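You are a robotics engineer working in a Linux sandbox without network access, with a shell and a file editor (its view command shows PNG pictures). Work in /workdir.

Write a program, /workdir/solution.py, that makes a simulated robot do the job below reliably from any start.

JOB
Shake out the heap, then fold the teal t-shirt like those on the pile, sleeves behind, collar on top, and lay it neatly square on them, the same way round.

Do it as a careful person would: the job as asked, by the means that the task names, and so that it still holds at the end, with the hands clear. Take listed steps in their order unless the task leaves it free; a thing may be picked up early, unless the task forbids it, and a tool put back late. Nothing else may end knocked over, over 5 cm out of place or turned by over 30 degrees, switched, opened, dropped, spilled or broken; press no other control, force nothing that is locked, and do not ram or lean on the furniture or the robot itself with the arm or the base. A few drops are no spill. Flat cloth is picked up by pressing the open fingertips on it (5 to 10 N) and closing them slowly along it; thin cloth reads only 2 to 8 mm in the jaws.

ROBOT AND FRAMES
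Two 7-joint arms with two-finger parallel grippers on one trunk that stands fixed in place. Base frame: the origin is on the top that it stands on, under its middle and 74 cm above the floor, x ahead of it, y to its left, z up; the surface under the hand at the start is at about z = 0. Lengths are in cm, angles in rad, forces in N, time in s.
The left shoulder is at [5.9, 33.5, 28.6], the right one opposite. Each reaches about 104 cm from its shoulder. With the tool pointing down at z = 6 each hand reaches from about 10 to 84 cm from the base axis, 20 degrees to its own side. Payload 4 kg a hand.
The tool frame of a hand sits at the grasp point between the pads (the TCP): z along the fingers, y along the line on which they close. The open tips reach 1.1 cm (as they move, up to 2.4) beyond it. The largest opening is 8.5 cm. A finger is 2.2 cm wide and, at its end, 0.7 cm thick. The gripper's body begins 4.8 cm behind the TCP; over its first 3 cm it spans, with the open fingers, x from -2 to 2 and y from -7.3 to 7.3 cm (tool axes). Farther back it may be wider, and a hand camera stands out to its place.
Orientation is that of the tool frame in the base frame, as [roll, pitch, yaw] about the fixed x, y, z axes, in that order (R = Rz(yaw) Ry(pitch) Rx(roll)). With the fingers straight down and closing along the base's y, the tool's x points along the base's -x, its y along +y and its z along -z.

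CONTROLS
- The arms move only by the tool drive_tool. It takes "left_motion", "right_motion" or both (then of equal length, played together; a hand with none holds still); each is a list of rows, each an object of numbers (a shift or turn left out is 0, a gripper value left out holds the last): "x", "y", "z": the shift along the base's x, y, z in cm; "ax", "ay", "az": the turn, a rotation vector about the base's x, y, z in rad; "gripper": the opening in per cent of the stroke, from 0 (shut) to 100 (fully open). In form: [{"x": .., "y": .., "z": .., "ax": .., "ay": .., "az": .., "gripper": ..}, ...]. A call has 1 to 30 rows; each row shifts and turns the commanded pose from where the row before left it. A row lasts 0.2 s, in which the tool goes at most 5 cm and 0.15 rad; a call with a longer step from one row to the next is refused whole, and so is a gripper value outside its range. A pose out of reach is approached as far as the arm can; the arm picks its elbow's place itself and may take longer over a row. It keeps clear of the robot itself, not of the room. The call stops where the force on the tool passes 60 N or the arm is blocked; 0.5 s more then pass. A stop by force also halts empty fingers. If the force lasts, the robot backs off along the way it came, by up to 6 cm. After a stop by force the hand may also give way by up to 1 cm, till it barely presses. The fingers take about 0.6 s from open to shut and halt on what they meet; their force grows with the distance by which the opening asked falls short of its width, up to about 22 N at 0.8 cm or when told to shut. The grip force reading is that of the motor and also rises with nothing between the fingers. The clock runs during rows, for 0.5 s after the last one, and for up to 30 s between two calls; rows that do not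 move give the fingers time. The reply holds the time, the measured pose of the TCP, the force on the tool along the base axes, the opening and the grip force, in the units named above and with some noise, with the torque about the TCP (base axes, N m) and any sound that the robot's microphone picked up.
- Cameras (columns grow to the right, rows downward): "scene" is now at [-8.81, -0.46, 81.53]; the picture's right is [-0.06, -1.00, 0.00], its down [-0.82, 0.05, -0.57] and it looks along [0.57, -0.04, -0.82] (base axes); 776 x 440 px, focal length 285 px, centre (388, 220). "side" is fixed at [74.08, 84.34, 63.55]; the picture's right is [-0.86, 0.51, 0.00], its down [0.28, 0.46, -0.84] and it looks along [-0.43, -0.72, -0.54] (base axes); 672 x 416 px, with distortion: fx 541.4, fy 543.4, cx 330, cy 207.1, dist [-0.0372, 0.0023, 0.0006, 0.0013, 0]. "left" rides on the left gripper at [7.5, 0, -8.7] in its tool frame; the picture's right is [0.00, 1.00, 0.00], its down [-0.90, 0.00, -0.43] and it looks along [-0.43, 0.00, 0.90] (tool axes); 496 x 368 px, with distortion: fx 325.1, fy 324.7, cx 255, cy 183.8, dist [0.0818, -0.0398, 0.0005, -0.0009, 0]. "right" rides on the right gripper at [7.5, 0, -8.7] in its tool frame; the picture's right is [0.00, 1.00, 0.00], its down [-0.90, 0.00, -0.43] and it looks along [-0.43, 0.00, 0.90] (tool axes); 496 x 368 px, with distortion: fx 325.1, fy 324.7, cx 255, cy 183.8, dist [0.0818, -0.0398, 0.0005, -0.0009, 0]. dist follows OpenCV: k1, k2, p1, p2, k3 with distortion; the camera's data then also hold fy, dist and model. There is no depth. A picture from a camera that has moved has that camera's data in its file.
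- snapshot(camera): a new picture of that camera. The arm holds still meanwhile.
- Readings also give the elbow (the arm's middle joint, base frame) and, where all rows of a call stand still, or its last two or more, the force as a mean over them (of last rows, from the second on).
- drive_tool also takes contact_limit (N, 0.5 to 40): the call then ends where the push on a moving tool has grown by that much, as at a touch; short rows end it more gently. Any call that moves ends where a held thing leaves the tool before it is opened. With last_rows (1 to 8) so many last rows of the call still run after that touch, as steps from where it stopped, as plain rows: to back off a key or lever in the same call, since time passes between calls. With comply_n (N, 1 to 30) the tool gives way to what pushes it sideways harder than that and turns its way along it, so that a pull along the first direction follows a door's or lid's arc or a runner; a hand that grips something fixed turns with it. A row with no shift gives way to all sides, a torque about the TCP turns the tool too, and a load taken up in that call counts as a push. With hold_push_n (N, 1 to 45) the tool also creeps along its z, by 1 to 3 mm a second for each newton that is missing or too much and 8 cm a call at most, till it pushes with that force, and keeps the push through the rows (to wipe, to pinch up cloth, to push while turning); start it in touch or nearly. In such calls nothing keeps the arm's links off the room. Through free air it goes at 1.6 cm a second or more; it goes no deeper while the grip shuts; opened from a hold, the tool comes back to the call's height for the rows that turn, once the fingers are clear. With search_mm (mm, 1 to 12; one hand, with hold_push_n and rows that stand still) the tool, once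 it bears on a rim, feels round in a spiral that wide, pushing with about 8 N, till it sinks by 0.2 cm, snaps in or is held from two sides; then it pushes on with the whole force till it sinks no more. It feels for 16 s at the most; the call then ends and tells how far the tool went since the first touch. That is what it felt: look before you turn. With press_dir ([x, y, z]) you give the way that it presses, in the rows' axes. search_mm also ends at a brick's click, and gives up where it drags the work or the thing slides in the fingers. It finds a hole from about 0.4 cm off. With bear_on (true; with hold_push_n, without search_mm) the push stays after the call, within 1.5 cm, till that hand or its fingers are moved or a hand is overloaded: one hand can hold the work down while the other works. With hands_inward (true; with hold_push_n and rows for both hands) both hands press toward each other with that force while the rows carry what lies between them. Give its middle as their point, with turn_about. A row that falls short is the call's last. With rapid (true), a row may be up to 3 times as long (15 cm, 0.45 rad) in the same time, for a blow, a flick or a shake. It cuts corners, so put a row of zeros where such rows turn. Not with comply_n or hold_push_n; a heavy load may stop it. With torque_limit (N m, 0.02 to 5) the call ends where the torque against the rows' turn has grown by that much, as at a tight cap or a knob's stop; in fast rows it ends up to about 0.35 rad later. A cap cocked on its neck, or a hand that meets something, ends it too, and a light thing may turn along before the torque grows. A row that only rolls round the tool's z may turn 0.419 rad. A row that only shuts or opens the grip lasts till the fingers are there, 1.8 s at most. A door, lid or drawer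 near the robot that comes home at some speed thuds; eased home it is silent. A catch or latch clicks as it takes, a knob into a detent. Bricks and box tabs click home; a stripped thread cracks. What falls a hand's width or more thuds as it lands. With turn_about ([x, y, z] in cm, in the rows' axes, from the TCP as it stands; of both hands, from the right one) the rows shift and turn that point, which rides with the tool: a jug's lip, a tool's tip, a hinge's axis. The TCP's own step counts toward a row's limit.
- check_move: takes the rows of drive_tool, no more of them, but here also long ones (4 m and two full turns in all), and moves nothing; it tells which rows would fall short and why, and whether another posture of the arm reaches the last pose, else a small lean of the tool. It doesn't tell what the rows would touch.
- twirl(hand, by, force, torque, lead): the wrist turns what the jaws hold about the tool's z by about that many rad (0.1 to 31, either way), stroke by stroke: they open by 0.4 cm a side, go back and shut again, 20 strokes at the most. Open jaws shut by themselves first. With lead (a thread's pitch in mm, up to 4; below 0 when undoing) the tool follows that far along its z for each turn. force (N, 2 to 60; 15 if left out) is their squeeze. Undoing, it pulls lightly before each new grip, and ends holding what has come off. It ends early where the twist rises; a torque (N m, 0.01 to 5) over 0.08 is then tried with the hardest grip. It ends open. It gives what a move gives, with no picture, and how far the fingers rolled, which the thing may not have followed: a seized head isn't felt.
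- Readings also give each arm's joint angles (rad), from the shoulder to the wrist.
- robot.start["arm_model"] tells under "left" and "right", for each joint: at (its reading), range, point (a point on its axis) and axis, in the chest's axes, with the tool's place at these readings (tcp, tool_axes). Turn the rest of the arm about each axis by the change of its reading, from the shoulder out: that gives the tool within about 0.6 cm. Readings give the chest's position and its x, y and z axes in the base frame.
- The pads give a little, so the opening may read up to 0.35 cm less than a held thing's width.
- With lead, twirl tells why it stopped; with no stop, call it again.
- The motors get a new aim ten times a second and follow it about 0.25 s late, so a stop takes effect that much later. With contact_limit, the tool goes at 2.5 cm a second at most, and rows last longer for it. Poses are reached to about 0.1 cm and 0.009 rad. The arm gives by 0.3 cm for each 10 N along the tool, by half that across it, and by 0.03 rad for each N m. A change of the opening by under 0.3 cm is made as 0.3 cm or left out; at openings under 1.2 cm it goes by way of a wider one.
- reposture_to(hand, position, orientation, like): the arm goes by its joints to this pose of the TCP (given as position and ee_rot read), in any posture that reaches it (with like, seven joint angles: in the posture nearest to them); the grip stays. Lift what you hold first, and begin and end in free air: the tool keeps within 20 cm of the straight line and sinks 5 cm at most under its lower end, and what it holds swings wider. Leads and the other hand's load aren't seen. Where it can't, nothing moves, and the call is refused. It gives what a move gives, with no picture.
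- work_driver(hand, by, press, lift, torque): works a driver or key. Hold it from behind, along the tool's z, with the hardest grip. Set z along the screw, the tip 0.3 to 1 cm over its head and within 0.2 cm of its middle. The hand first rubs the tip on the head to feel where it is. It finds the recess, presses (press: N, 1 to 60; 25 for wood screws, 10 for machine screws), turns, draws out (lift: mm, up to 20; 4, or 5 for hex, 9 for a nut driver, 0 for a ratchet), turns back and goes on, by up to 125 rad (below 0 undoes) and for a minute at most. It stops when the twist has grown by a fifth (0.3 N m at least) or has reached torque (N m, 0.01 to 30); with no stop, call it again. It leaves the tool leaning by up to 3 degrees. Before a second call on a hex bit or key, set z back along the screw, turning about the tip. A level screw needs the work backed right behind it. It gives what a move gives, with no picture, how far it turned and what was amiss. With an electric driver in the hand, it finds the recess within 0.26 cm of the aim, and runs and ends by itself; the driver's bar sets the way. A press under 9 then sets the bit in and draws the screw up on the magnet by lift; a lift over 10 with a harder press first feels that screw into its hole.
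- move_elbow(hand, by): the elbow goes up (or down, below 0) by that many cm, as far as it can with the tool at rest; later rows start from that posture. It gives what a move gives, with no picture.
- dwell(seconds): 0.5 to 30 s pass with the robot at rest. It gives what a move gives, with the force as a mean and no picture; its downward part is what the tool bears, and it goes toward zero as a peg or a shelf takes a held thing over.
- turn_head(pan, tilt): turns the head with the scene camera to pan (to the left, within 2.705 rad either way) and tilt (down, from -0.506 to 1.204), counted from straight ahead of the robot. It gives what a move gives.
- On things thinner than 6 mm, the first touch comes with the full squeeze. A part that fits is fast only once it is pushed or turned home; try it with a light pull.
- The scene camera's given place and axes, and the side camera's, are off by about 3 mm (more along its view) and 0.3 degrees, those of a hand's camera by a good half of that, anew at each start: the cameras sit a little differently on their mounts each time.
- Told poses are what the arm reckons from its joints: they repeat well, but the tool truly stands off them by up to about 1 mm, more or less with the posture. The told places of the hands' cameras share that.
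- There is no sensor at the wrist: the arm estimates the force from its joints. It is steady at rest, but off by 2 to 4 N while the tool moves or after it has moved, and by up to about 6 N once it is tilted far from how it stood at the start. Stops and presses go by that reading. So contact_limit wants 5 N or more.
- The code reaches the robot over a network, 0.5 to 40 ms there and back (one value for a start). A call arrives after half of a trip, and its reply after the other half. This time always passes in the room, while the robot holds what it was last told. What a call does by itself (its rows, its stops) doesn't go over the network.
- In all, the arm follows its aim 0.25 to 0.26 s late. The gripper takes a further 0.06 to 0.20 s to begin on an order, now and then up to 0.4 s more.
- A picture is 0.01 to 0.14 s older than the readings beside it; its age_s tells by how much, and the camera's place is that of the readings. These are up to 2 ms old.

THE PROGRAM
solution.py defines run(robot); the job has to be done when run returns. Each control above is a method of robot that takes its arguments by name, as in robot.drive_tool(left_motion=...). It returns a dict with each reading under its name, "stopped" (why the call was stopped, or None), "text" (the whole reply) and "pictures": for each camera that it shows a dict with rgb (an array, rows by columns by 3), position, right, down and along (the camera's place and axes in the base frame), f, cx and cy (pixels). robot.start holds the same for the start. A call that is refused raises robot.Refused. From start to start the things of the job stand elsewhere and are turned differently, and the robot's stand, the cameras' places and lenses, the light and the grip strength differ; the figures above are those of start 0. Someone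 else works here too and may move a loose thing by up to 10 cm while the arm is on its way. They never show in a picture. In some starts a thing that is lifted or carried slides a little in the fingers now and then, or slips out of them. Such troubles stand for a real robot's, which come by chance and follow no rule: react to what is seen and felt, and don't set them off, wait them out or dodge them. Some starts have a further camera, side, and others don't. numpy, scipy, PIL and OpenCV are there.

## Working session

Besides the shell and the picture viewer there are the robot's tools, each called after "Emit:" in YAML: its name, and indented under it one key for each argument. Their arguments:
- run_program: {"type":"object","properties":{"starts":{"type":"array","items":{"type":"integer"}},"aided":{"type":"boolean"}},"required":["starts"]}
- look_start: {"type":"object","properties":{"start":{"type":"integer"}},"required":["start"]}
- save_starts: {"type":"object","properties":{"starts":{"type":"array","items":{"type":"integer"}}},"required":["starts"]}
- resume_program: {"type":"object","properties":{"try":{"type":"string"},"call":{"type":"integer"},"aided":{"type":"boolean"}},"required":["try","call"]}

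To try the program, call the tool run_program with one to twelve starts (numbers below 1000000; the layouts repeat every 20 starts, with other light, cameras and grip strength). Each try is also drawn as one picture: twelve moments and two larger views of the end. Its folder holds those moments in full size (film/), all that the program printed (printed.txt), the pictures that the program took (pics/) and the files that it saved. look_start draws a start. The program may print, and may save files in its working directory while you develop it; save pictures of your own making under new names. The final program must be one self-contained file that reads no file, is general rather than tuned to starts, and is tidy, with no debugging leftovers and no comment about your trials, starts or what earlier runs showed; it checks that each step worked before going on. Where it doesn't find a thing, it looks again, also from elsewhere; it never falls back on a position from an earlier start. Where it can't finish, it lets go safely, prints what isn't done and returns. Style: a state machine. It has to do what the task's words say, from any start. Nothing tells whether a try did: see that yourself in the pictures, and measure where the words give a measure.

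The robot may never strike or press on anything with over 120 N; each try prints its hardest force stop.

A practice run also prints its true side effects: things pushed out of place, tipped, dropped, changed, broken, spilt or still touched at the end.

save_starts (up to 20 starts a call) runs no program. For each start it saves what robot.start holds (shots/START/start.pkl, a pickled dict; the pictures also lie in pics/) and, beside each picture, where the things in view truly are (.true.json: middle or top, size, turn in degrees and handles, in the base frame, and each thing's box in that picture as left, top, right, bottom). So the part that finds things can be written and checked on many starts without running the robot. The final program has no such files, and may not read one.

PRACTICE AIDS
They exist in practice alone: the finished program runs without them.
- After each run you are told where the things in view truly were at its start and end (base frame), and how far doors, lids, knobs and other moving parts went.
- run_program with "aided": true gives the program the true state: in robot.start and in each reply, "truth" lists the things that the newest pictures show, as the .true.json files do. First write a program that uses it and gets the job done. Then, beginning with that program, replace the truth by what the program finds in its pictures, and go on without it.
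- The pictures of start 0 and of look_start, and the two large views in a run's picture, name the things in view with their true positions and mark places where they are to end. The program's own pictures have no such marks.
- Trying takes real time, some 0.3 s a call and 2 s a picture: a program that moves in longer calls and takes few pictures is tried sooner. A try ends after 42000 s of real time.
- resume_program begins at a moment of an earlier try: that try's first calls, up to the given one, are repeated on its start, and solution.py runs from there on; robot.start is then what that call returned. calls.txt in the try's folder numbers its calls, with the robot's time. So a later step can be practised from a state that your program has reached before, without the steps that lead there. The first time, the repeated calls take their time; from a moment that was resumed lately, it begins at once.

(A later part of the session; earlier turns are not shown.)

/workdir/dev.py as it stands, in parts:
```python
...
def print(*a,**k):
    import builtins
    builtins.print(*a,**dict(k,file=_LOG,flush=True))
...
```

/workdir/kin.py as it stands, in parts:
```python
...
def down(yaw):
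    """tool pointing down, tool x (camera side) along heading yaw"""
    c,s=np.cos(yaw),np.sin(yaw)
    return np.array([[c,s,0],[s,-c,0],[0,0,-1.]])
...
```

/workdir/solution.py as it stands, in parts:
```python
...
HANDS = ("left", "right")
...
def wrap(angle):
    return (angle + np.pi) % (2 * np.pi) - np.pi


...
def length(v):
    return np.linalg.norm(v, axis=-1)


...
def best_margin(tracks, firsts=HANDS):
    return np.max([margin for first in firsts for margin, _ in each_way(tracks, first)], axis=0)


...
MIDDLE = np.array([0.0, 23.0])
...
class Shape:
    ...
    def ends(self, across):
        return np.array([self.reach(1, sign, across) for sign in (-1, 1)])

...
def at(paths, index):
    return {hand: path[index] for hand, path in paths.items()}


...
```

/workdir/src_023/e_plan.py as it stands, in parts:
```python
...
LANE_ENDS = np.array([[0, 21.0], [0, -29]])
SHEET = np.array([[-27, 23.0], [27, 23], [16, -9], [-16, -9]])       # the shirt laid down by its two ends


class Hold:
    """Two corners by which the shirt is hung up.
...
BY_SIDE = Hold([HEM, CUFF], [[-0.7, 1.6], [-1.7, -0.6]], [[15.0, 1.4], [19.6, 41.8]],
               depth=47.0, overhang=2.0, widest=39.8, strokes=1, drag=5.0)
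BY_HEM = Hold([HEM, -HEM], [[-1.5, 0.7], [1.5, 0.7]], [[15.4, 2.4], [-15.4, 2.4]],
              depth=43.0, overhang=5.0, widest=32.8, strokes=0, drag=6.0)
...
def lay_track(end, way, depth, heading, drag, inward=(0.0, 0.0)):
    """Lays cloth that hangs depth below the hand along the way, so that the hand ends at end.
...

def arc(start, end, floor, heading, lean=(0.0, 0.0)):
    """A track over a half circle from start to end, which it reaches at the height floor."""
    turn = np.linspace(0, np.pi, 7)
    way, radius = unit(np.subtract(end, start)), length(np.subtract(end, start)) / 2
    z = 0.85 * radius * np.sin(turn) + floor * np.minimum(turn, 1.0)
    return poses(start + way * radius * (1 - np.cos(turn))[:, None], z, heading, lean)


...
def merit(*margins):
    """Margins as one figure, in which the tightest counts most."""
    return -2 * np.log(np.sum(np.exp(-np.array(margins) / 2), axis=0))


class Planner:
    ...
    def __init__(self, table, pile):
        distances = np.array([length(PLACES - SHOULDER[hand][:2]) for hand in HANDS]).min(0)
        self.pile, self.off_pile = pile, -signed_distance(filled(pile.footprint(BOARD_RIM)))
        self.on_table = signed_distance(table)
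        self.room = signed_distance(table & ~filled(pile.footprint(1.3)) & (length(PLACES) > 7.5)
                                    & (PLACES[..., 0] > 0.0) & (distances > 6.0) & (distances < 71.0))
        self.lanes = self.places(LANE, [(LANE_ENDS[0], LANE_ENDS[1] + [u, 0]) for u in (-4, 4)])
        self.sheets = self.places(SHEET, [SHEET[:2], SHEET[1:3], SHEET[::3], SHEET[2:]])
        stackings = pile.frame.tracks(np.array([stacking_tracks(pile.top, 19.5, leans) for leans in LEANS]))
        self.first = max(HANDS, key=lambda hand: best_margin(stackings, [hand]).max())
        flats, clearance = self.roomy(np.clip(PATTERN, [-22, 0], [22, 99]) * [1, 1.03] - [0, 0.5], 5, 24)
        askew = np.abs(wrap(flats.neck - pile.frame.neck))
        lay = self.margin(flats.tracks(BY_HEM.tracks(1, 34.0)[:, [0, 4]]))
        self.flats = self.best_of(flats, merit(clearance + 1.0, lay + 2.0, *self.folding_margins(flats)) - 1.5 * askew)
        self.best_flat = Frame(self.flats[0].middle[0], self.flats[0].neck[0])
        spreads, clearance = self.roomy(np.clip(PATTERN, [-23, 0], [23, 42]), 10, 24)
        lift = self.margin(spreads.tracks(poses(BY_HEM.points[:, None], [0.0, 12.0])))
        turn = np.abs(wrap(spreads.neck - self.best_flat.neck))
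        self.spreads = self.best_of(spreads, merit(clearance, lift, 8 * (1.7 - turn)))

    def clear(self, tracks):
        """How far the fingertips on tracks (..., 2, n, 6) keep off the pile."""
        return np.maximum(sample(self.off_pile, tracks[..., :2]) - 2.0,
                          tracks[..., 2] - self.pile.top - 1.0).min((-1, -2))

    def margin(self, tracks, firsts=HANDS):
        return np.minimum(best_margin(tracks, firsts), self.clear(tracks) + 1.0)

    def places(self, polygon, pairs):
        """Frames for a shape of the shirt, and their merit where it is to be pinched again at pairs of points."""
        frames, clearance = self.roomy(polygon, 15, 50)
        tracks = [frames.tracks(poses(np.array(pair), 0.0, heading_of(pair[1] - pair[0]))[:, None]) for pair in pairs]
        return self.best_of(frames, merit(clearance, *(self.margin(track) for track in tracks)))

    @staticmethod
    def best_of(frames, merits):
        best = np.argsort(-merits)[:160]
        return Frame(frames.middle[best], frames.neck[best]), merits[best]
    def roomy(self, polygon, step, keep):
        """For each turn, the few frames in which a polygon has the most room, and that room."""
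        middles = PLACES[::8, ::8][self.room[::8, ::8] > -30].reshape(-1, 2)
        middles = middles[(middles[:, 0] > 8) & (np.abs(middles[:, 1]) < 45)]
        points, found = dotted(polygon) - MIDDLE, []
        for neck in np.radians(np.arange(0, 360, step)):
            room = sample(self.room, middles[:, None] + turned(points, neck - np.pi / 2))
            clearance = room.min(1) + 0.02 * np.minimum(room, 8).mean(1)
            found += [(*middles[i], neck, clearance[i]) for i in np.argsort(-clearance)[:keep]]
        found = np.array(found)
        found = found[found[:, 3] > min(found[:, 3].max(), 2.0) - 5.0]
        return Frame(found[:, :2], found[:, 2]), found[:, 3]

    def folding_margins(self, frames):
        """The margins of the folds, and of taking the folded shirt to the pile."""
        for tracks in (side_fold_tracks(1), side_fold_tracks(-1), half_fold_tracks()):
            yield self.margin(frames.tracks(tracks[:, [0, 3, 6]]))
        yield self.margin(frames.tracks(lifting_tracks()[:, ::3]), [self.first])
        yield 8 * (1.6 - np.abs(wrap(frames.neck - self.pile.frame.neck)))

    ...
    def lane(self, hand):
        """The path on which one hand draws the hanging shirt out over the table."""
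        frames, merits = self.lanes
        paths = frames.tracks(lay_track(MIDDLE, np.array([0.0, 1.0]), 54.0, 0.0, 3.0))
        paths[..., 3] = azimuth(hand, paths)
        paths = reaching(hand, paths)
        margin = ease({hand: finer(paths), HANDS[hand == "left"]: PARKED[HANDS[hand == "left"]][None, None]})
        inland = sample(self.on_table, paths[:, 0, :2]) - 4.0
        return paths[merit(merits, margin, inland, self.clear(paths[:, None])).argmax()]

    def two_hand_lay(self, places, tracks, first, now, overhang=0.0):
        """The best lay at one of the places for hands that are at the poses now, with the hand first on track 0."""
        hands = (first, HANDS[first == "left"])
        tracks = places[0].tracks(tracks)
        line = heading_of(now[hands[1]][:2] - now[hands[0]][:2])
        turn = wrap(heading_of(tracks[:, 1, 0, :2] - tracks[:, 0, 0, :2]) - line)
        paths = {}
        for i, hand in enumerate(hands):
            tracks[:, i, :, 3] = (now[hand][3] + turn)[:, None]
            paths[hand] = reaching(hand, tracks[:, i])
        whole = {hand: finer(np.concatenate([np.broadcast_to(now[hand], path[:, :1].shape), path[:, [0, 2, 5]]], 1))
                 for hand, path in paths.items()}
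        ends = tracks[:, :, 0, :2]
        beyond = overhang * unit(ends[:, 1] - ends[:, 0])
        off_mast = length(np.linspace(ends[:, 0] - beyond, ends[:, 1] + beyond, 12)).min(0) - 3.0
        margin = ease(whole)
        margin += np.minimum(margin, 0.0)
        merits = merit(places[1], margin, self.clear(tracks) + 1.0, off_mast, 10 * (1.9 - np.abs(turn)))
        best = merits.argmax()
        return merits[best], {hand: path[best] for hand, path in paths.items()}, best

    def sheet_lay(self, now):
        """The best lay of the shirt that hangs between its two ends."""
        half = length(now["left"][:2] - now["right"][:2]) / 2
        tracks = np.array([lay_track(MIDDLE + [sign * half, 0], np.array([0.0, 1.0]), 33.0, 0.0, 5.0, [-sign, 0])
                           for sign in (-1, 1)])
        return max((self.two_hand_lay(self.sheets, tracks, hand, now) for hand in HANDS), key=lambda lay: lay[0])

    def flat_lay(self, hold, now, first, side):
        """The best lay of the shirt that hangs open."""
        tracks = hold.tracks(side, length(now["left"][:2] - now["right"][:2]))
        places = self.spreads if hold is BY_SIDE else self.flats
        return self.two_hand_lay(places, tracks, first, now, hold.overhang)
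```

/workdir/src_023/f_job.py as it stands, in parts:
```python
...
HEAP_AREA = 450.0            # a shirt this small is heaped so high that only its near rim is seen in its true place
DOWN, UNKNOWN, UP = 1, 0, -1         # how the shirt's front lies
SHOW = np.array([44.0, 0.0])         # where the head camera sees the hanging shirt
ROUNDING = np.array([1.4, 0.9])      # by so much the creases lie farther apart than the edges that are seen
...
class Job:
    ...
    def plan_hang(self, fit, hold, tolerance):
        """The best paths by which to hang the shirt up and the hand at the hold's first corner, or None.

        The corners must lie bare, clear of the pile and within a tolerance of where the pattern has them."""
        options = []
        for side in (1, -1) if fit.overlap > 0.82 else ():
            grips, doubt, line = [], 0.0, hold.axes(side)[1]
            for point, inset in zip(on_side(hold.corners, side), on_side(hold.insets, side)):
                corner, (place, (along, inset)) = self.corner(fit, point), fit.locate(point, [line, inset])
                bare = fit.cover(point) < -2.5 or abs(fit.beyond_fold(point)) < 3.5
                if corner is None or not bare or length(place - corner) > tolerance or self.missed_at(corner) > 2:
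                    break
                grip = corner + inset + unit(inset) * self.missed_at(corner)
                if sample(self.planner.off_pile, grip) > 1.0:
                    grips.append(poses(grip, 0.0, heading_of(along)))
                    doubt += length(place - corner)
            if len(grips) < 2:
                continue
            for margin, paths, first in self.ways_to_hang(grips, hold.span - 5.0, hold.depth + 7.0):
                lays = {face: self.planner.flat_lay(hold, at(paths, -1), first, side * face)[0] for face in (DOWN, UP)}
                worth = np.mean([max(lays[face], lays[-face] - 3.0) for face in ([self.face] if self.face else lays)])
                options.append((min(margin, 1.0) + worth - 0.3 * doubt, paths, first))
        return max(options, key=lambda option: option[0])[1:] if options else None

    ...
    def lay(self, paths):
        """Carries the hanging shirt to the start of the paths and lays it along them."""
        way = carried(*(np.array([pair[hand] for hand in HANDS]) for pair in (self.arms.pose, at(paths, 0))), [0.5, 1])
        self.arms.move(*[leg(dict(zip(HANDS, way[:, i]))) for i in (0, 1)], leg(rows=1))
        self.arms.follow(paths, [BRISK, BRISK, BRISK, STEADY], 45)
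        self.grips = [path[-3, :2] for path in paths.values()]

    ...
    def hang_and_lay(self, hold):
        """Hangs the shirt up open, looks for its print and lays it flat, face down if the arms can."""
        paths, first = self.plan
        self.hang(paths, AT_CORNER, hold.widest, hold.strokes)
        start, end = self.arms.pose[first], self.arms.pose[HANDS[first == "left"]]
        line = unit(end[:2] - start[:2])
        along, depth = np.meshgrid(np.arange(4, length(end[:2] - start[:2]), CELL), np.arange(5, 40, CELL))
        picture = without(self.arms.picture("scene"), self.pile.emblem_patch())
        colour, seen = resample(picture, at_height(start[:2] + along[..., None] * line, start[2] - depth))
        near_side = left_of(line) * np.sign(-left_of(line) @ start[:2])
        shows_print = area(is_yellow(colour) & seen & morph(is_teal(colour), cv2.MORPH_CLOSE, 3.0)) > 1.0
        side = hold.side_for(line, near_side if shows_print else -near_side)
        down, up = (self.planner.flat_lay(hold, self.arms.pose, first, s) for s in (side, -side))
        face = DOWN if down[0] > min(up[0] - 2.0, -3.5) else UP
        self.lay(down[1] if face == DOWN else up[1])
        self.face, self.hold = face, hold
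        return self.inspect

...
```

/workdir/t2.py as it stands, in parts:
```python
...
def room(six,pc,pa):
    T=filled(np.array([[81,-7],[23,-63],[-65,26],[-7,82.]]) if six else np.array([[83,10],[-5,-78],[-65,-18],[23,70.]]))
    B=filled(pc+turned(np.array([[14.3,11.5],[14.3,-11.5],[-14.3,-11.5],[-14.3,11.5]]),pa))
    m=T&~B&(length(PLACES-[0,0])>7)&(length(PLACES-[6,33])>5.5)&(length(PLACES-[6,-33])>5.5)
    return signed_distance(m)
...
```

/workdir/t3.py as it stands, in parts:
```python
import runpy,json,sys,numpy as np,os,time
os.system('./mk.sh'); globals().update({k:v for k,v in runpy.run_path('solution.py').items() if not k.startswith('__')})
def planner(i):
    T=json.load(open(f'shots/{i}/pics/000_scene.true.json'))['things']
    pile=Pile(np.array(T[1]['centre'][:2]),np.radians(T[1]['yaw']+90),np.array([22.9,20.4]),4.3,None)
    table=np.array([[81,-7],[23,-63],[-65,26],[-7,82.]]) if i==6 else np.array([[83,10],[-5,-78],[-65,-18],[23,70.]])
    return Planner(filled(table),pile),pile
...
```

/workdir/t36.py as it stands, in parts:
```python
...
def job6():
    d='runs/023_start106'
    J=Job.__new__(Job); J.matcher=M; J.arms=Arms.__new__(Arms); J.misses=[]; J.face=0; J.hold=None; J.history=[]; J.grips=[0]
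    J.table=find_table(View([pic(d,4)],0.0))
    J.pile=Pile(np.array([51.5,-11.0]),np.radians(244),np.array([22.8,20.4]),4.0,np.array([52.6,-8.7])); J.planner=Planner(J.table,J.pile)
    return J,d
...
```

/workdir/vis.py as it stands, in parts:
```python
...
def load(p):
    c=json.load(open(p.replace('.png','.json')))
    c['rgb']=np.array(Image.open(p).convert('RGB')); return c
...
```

```bash
cd /workdir && python3 - <<'E'
import re
def sub(path,old,new,n=1):
    s=open(path).read(); assert s.count(old)==n,(path,old,s.count(old)); open(path,'w').write(s.replace(old,new))
P='src/e_plan.py'
sub(P,'''SHEET = np.array([[-27, 23.0], [27, 23], [16, -9], [-16, -9]])       # the shirt laid down by its two ends
''','''SHEET = np.array([[-27, 23.0], [27, 23], [16, -9], [-16, -9]])       # the shirt laid down by its two ends
DOWN, UNKNOWN, UP = 1, 0, -1         # how the shirt's front lies
HALF_TURN = 2.1              # a shirt that lies turned farther from its place for folding comes there other side up
''')
sub('src/f_job.py','''DOWN, UNKNOWN, UP = 1, 0, -1         # how the shirt's front lies
''','')
sub(P,'''def arc(start, end, floor''','''def sheet_tracks(span):
    """Lays the shirt that hangs between its two ends."""
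    return np.array([lay_track(MIDDLE + [sign * span / 2, 0], np.array([0.0, 1.0]), 33.0, 0.0, 5.0, [-sign, 0])
                     for sign in (-1, 1)])


def arc(start, end, floor''')
sub(P,'''        self.sheets = self.places(SHEET, [SHEET[:2], SHEET[1:3], SHEET[::3], SHEET[2:]])
''','''        self.sheets = self.places(SHEET, [SHEET[:2], SHEET[1:3], SHEET[::3], SHEET[2:]], sheet_tracks(52.0))
''')
sub(P,'''        self.flats = self.best_of(flats, merit(clearance + 1.0, lay + 2.0, *self.folding_margins(flats)) - 1.5 * askew)
''','''        self.flats = self.best_of(flats, merit(clearance + 1.0, lay + 2.0, *self.folding_margins(flats)) - 1.5 * askew,
                                  BY_HEM.tracks(1, BY_HEM.widest))
''')
sub(P,'''        turn = np.abs(wrap(spreads.neck - self.best_flat.neck))
        self.spreads = self.best_of(spreads, merit(clearance, lift, 8 * (1.7 - turn)))
''','''        turn = np.abs(wrap(spreads.neck - self.best_flat.neck))
        merits = merit(clearance, lift, 8 * (np.abs(turn - HALF_TURN) - 0.4)) - 2.0 * self.turned_round(spreads)
        self.spreads = {side: self.best_of(spreads, merits, BY_SIDE.tracks(side, BY_SIDE.widest)) for side in (1, -1)}

    def turned_round(self, frames):
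        return np.abs(wrap(frames.neck - self.best_flat.neck)) > HALF_TURN
''')
sub(P,'''    def places(self, polygon, pairs):''','''    def places(self, polygon, pairs, lay=None):''')
sub(P,'''        return self.best_of(frames, merit(clearance, *(self.margin(track) for track in tracks)))

    @staticmethod
    def best_of(frames, merits):
        best''','''        return self.best_of(frames, merit(clearance, *(self.margin(track) for track in tracks)), lay)

    def best_of(self, frames, merits, lay):
        """The best frames and their merits; those lose much in which the hands cannot finish the tracks of a lay."""
        if lay is not None:
            merits = merits + 3.0 * np.minimum(best_margin(frames.tracks(lay[:, 3:5])), 0.0)
        best''')
sub(P,'''            clearance = room.min(1) + 0.02 * np.minimum(room, 8).mean(1)
''','''            clearance = room.min(1) + 0.02 * np.minimum(room, 8).mean(1) + 2.0 * np.minimum(room, 0).mean(1)
''')
sub(P,'''    def two_hand_lay(self, places, tracks, first, now, overhang=0.0):''','''    def two_hand_lay(self, places, tracks, first, now, overhang=0.0, costs=0.0):''')
sub(P,'''off_mast, 10 * (1.9 - np.abs(turn)))
''','''off_mast, 10 * (1.9 - np.abs(turn))) - costs
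''')
s=open(P).read(); i=s.index('    def sheet_lay(')
s=s[:i]+'''    def sheet_lay(self, now):
        """The best lay of the shirt that hangs between its two ends."""
        tracks = sheet_tracks(length(now["left"][:2] - now["right"][:2]))
        return max((self.two_hand_lay(self.sheets, tracks, hand, now) for hand in HANDS), key=lambda lay: lay[0])

    def flat_lay(self, hold, now, first, side):
        """The best lay of the shirt that hangs open, and how its front then lies; that of the side puts it down."""
        options = []
        for face in (DOWN, UP):
            tracks = hold.tracks(side * face, length(now["left"][:2] - now["right"][:2]))
            places = self.spreads[side * face] if hold is BY_SIDE else self.flats
            wrong_side_up = self.turned_round(places[0]) != (face == UP)
            options.append((self.two_hand_lay(places, tracks, first, now, hold.overhang, 5.0 * wrong_side_up), face))
        return max(options, key=lambda option: option[0][0])
'''
open(P,'w').write(s)
F='src/f_job.py'
sub(F,'''                lays = {face: self.planner.flat_lay(hold, at(paths, -1), first, side * face)[0] for face in (DOWN, UP)}
                worth = np.mean([max(lays[face], lays[-face] - 3.0) for face in ([self.face] if self.face else lays)])
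''','''                worth = np.mean([self.planner.flat_lay(hold, at(paths, -1), first, side * face)[0][0]
                                 for face in ([self.face] if self.face else [DOWN, UP])])
''')
sub(F,'''        down, up = (self.planner.flat_lay(hold, self.arms.pose, first, s) for s in (side, -side))
        face = DOWN if down[0] > min(up[0] - 2.0, -3.5) else UP
        self.lay(down[1] if face == DOWN else up[1])
''','''        lay, face = self.planner.flat_lay(hold, self.arms.pose, first, side)
        self.lay(lay[1])
''')
E
cat > t43.py <<'E'
import runpy,sys,os,json,numpy as np,time,pickle
np.set_printoptions(precision=1,suppress=True,linewidth=170)
os.system('./mk.sh; cat src_023/*.py > /tmp/old.py')
import t3
def run(G,i,new):
    g=lambda k:G[k]
    T=json.load(open(f'shots/{i}/pics/000_scene.true.json'))['things']
    pile=G['Pile'](np.array(T[1]['centre'][:2]),np.radians(T[1]['yaw']+90),np.array([22.9,20.4]),4.3,None)
    table=np.array([[81,-7],[23,-63],[-65,26],[-7,82.]]) if i==6 else np.array([[83,10],[-5,-78],[-65,-18],[23,70.]])
    t=time.time(); P=G['Planner'](G['filled'](table),pile); out=[f'{time.time()-t:.0f}s flat {P.best_flat.middle} {np.degrees(P.best_flat.neck):.0f}']
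    def now(span,z,hl,hr): return {'left':G['reaching']('left',G['poses']((44,span/2),z,hl)),'right':G['reaching']('right',G['poses']((44,-span/2),z,hr))}
    H=np.pi/2; best=lambda f:max((f(a,b) for a in(H,-H) for b in(H,-H)),key=lambda r:r[0])
    def fmt(r,places): return f'{r[0]:4.1f} {places[0].middle[r[2]]}{np.degrees(places[0].neck[r[2]]):3.0f}'
    out.append('sheet '+fmt(best(lambda a,b:P.sheet_lay(now(52,44,a,b))),P.sheets))
    for name,span,z in(('BY_SIDE',39.8,54),('BY_HEM',32.8,50)):
        hold=G[name]
        for first in('left','right'):
            for side in(1,-1):
                def f(a,b):
                    n=now(span,z,a,b)
                    if new:
                        r,face=P.flat_lay(hold,n,first,side); return (*r,face)
                    d,u=(P.flat_lay(hold,n,first,s) for s in(side,-side))
                    return (*d,1) if d[0]>min(u[0]-2,-3.5) else (u[0]-5,*u[1:],-1)
                r=best(f); pl=P.flats if name=='BY_HEM' else P.spreads[side*r[3]] if new else P.spreads
                if name=='BY_SIDE' or r[3]==1 and first=='left': out.append(f'{name[3]}{first[0]}{side:+d} '+fmt(r,pl)+'DU'[r[3]<0])
    print(i,'new' if new else 'old',' | '.join(out).replace('. ',' ').replace('.]',']'))
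O,N=runpy.run_path('/tmp/old.py'),runpy.run_path('solution.py')
for i in map(int,sys.argv[1:]): run(O,i,False); run(N,i,True)
E
python3 t43.py 6 0 2 3 5 7 9 11 13 18
```

```text
6 old 6s flat [33 11] 50 | sheet -5.1 [17 13]150 | Sl+1 -4.6 [27  7]320D | Sl-1 -9.6 [27  7]320U | Sr+1 -7.4 [33 15] 50U | Sr-1 -2.4 [33 15] 50D | Hl+1 -9.6 [23 -1] 60D | Hl-1 -5.4 [33 13] 45D
6 new 6s flat [33 13] 50 | sheet -5.9 [45 -3]330 | Sl+1 -6.3 [ 27 -29]300D | Sl-1 -3.8 [29 11]220U | Sr+1 -5.4 [27 21] 60D | Sr-1 -2.5 [33 15] 50D | Hl+1 -10.6 [31 15]130D | Hl-1 -6.3 [33 13] 50D
0 old 5s flat [39  1] 135 | sheet  0.2 [33 13]135 | Sl+1  0.6 [39  1]210D | Sl-1  1.1 [37  3]210D | Sr+1 -4.2 [39  5]130U | Sr-1  0.8 [39  5]130D | Hl+1 -1.2 [41  3]130D
0 new 8s flat [39  1] 135 | sheet  0.2 [33 13]135 | Sl+1  0.6 [39  1]210D | Sl-1  1.1 [37  3]210D | Sr+1 -4.2 [39  5]130U | Sr-1  0.8 [39  5]130D | Hl+1 -1.2 [41  3]130D
2 old 6s flat [37 -1] 135 | sheet  0.2 [33 13]135 | Sl+1  0.6 [39  1]210D | Sl-1  1.0 [37  3]210D | Sr+1 -4.5 [41  5]130U | Sr-1  0.5 [41  5]130D | Hl+1 -1.7 [41  3]135D
2 new 8s flat [37 -1] 135 | sheet  0.2 [33 13]135 | Sl+1  0.6 [39  1]210D | Sl-1  1.0 [37  3]210D | Sr+1 -3.9 [39 -1] 50D | Sr-1  0.5 [41  5]130D | Hl+1 -1.7 [41  3]135D
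3 old 5s flat [37 -1] 135 | sheet -0.0 [33 13]135 | Sl+1  0.6 [39  1]210D | Sl-1  1.0 [37  3]210D | Sr+1 -4.5 [41  5]130U | Sr-1  0.5 [41  5]130D | Hl+1 -1.4 [41  3]130D
3 new 6s flat [37 -1] 135 | sheet -0.0 [33 13]135 | Sl+1  0.6 [39  1]210D | Sl-1  1.0 [37  3]210D | Sr+1 -3.9 [39 -1] 50D | Sr-1  0.5 [41  5]130D | Hl+1 -1.4 [41  3]130D
5 old 5s flat [39  1] 135 | sheet  0.2 [33 13]135 | Sl+1  0.6 [39  1]210D | Sl-1  1.1 [37  3]210D | Sr+1 -4.5 [41  5]130U | Sr-1  0.5 [41  5]130D | Hl+1 -1.4 [39  1]135D
5 new 6s flat [39  1] 135 | sheet  0.2 [33 13]135 | Sl+1  0.6 [39  1]210D | Sl-1  1.1 [37  3]210D | Sr+1 -3.6 [43  9]140D | Sr-1  0.5 [41  5]130D | Hl+1 -1.4 [39  1]135D
7 old 5s flat [37 -3] 135 | sheet -0.2 [33 13]135 | Sl+1  0.5 [39  1]210D | Sl-1  0.7 [39  1]210D | Sr+1 -5.0 [41  5]130U | Sr-1 -0.0 [41  5]130D | Hl+1 -2.0 [39 -1]135D
7 new 6s flat [37 -3] 135 | sheet -0.2 [33 13]135 | Sl+1  0.5 [39  1]210D | Sl-1  0.7 [39  1]210D | Sr+1 -1.7 [41 -1] 50D | Sr-1 -0.0 [41  5]130D | Hl+1 -2.0 [39 -1]135D
9 old 5s flat [39  3] 135 | sheet  0.2 [33 13]135 | Sl+1  0.7 [39  7]210D | Sl-1  1.1 [37  3]210D | Sr+1 -3.8 [39  7]130U | Sr-1  1.2 [39  7]130D | Hl+1 -1.0 [41  5]130D
9 new 7s flat [39  3] 135 | sheet  0.2 [33 13]135 | Sl+1  0.7 [39  7]210D | Sl-1  1.1 [37  3]210D | Sr+1 -3.3 [43 11]140D | Sr-1  1.0 [41  7]140D | Hl+1 -1.0 [41  5]130D
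11 old 5s flat [39  1] 135 | sheet -0.0 [33 13]135 | Sl+1  0.6 [39  1]210D | Sl-1  1.0 [37  3]210D | Sr+1 -4.5 [41  5]130U | Sr-1  0.5 [41  5]130D | Hl+1 -1.3 [41  3]130D
11 new 7s flat [39  1] 135 | sheet -0.0 [33 13]135 | Sl+1  0.6 [39  1]210D | Sl-1  1.0 [37  3]210D | Sr+1 -3.9 [39 -1] 50D | Sr-1  0.5 [41  5]130D | Hl+1 -1.3 [41  3]130D
13 old 5s flat [35 -5] 135 | sheet -0.8 [37 17]120 | Sl+1 -0.7 [39 -1]210D | Sl-1 -0.3 [39 -1]210D | Sr+1 -5.5 [33 -5]140U | Sr-1 -0.5 [33 -5]140D | Hl+1 -2.4 [37 -3]130D
13 new 6s flat [35 -5] 135 | sheet -0.8 [37 17]120 | Sl+1 -0.7 [39 -1]210D | Sl-1 -0.3 [39 -1]210D | Sr+1 -4.7 [39 -3] 50D | Sr-1 -1.1 [33 -7]140D | Hl+1 -2.4 [37 -3]130D
18 old 5s flat [37 -1] 135 | sheet  0.1 [33 13]135 | Sl+1  0.6 [39  1]210D | Sl-1  1.1 [37  3]210D | Sr+1 -4.5 [41  5]130U | Sr-1  0.5 [41  5]130D | Hl+1 -1.5 [41  1]135D
18 new 7s flat [37 -1] 135 | sheet  0.1 [33 13]135 | Sl+1  0.6 [39  1]210D | Sl-1  1.1 [37  3]210D | Sr+1 -3.9 [39 -1] 50D | Sr-1  0.5 [41  5]130D | Hl+1 -1.5 [41  1]135D
```

```bash
cd /workdir && python3 - <<'E'
def sub(path,old,new,n=1):
    s=open(path).read(); assert s.count(old)==n,(path,old,s.count(old)); open(path,'w').write(s.replace(old,new))
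P='src/e_plan.py'
sub(P,'merit(clearance, *(self.margin(track) for track in tracks)), lay)','merit(clearance, *(np.maximum(self.margin(track), -3.0) for track in tracks)), lay)')
sub(P,'''        merits = merit(clearance, lift, 8 * (np.abs(turn - HALF_TURN) - 0.4)) - 2.0 * self.turned_round(spreads)
''','''        merits = merit(clearance, np.minimum(lift, 2 * lift), 8 * (np.abs(turn - HALF_TURN) - 0.4)) - (turn > HALF_TURN)
''')
sub(P,'5.0 * wrong_side_up','4.0 * wrong_side_up')
sub('t43.py',"    t=time.time(); P=G['Planner'](G['filled'](table),pile)","    t=time.time(); P=G['Planner'](TAB6 if i==6 else G['filled'](table),pile)")
sub('t43.py',"O,N=","import t36; TAB6=t36.job6()[0].table\nO,N=")
sub('t43.py',"u[0]-5","u[0]-4")
E
python3 t43.py 6 2 7 13 19
```

```text
6 old 5s flat [35 11] 45 | sheet -5.1 [17 13]150 | Sl+1 -4.5 [27  7]320D | Sl-1 -8.5 [27  7]320U | Sr+1 -6.5 [33 15] 50U | Sr-1 -2.5 [33 15] 50D | Hl-1 -5.3 [35 11] 45D
6 new 5s flat [33 13] 50 | sheet -5.5 [35  3]300 | Sl+1 -5.8 [27  7]320D | Sl-1 -3.2 [31 11]220U | Sr+1 -5.6 [27 21] 60D | Sr-1 -2.7 [33 15] 50D | Hl+1 -10.2 [29 13]130D | Hl-1 -6.4 [33 13] 50D
2 old 6s flat [37 -1] 135 | sheet  0.2 [33 13]135 | Sl+1  0.6 [39  1]210D | Sl-1  1.0 [37  3]210D | Sr+1 -3.5 [41  5]130U | Sr-1  0.5 [41  5]130D | Hl+1 -1.7 [41  3]135D
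2 new 7s flat [37 -1] 135 | sheet  0.2 [33 13]135 | Sl+1  0.6 [39  1]210D | Sl-1  1.0 [37  3]210D | Sr+1 -3.5 [41  5]130U | Sr-1  0.5 [41  5]130D | Hl+1 -1.7 [41  3]135D
7 old 5s flat [37 -3] 135 | sheet -0.2 [33 13]135 | Sl+1  0.5 [39  1]210D | Sl-1  0.7 [39  1]210D | Sr+1 -4.0 [41  5]130U | Sr-1 -0.0 [41  5]130D | Hl+1 -2.0 [39 -1]135D
7 new 7s flat [37 -3] 135 | sheet -0.2 [33 13]135 | Sl+1  0.5 [39  1]210D | Sl-1  0.7 [39  1]210D | Sr+1 -1.7 [41 -1] 50D | Sr-1 -0.0 [41  5]130D | Hl+1 -2.0 [39 -1]135D
13 old 6s flat [35 -5] 135 | sheet -0.8 [37 17]120 | Sl+1 -0.7 [39 -1]210D | Sl-1 -0.3 [39 -1]210D | Sr+1 -4.5 [33 -5]140U | Sr-1 -0.5 [33 -5]140D | Hl+1 -2.4 [37 -3]130D
13 new 7s flat [35 -5] 135 | sheet -0.8 [37 17]120 | Sl+1 -0.7 [39 -1]210D | Sl-1 -0.3 [39 -1]210D | Sr+1 -4.7 [39 -3] 50D | Sr-1 -1.1 [33 -7]140D | Hl+1 -2.4 [37 -3]130D
19 old 5s flat [37 -3] 135 | sheet  0.1 [33 13]135 | Sl+1  0.6 [39  1]210D | Sl-1  0.7 [39  1]210D | Sr+1 -4.1 [41  3]130U | Sr-1 -0.1 [41  3]130D | Hl+1 -1.9 [39 -1]135D
19 new 7s flat [37 -3] 135 | sheet  0.1 [33 13]135 | Sl+1  0.6 [39  1]210D | Sl-1  0.7 [39  1]210D | Sr+1 -1.8 [41 -1] 50D | Sr-1 -0.1 [41  3]130D | Hl+1 -1.9 [39 -1]135D
```

```bash
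cd /workdir && ls && wc -l src/*.py && cat mk.sh
```

```text
__pycache__
cases.pkl
ce.py
cs.py
dev.py
dry.py
ends.json
exp.py
exp2.py
fl.py
fs.py
gw.py
hg.py
hs.py
kin.py
lg.py
lib.py
log.txt
m1.err
m2.err
mk.sh
mock.py
mock0.py
oe.py
pics
pk.py
q3.py
rl.py
runs
setvar.py
sh.py
shots
snag.py
solution.py
solution_E.py.txt
src
src_008
src_010
src_013
src_015
src_017
src_022
src_023
start0
sv.py
t1.py
t10.py
t11.py
t12.py
t13.py
t14.py
t15.py
t16.py
t17.py
t18.py
t19.py
t2.py
t20.py
t21.py
t22.py
t23.py
t24.py
t25.py
t26.py
t27.py
t28.py
t29.py
t3.py
t30.py
t31.py
t32.py
t33.py
t34.py
t35.py
t36.py
t37.py
t38.py
t39.py
t4.py
t40.py
t41.py
t42.py
t43.py
t5.py
t6.py
t7.py
t8.py
t9.py
v
vis.py
vs.py
vw.py
  196 src/a_geo.py
  180 src/b_see.py
  236 src/c_shirt.py
  284 src/d_arms.py
  277 src/e_plan.py
  520 src/f_job.py
 1693 total
#!/bin/sh
# ./mk.sh [dev file]  -> solution.py
cat src/*.py $1 > solution.py
```

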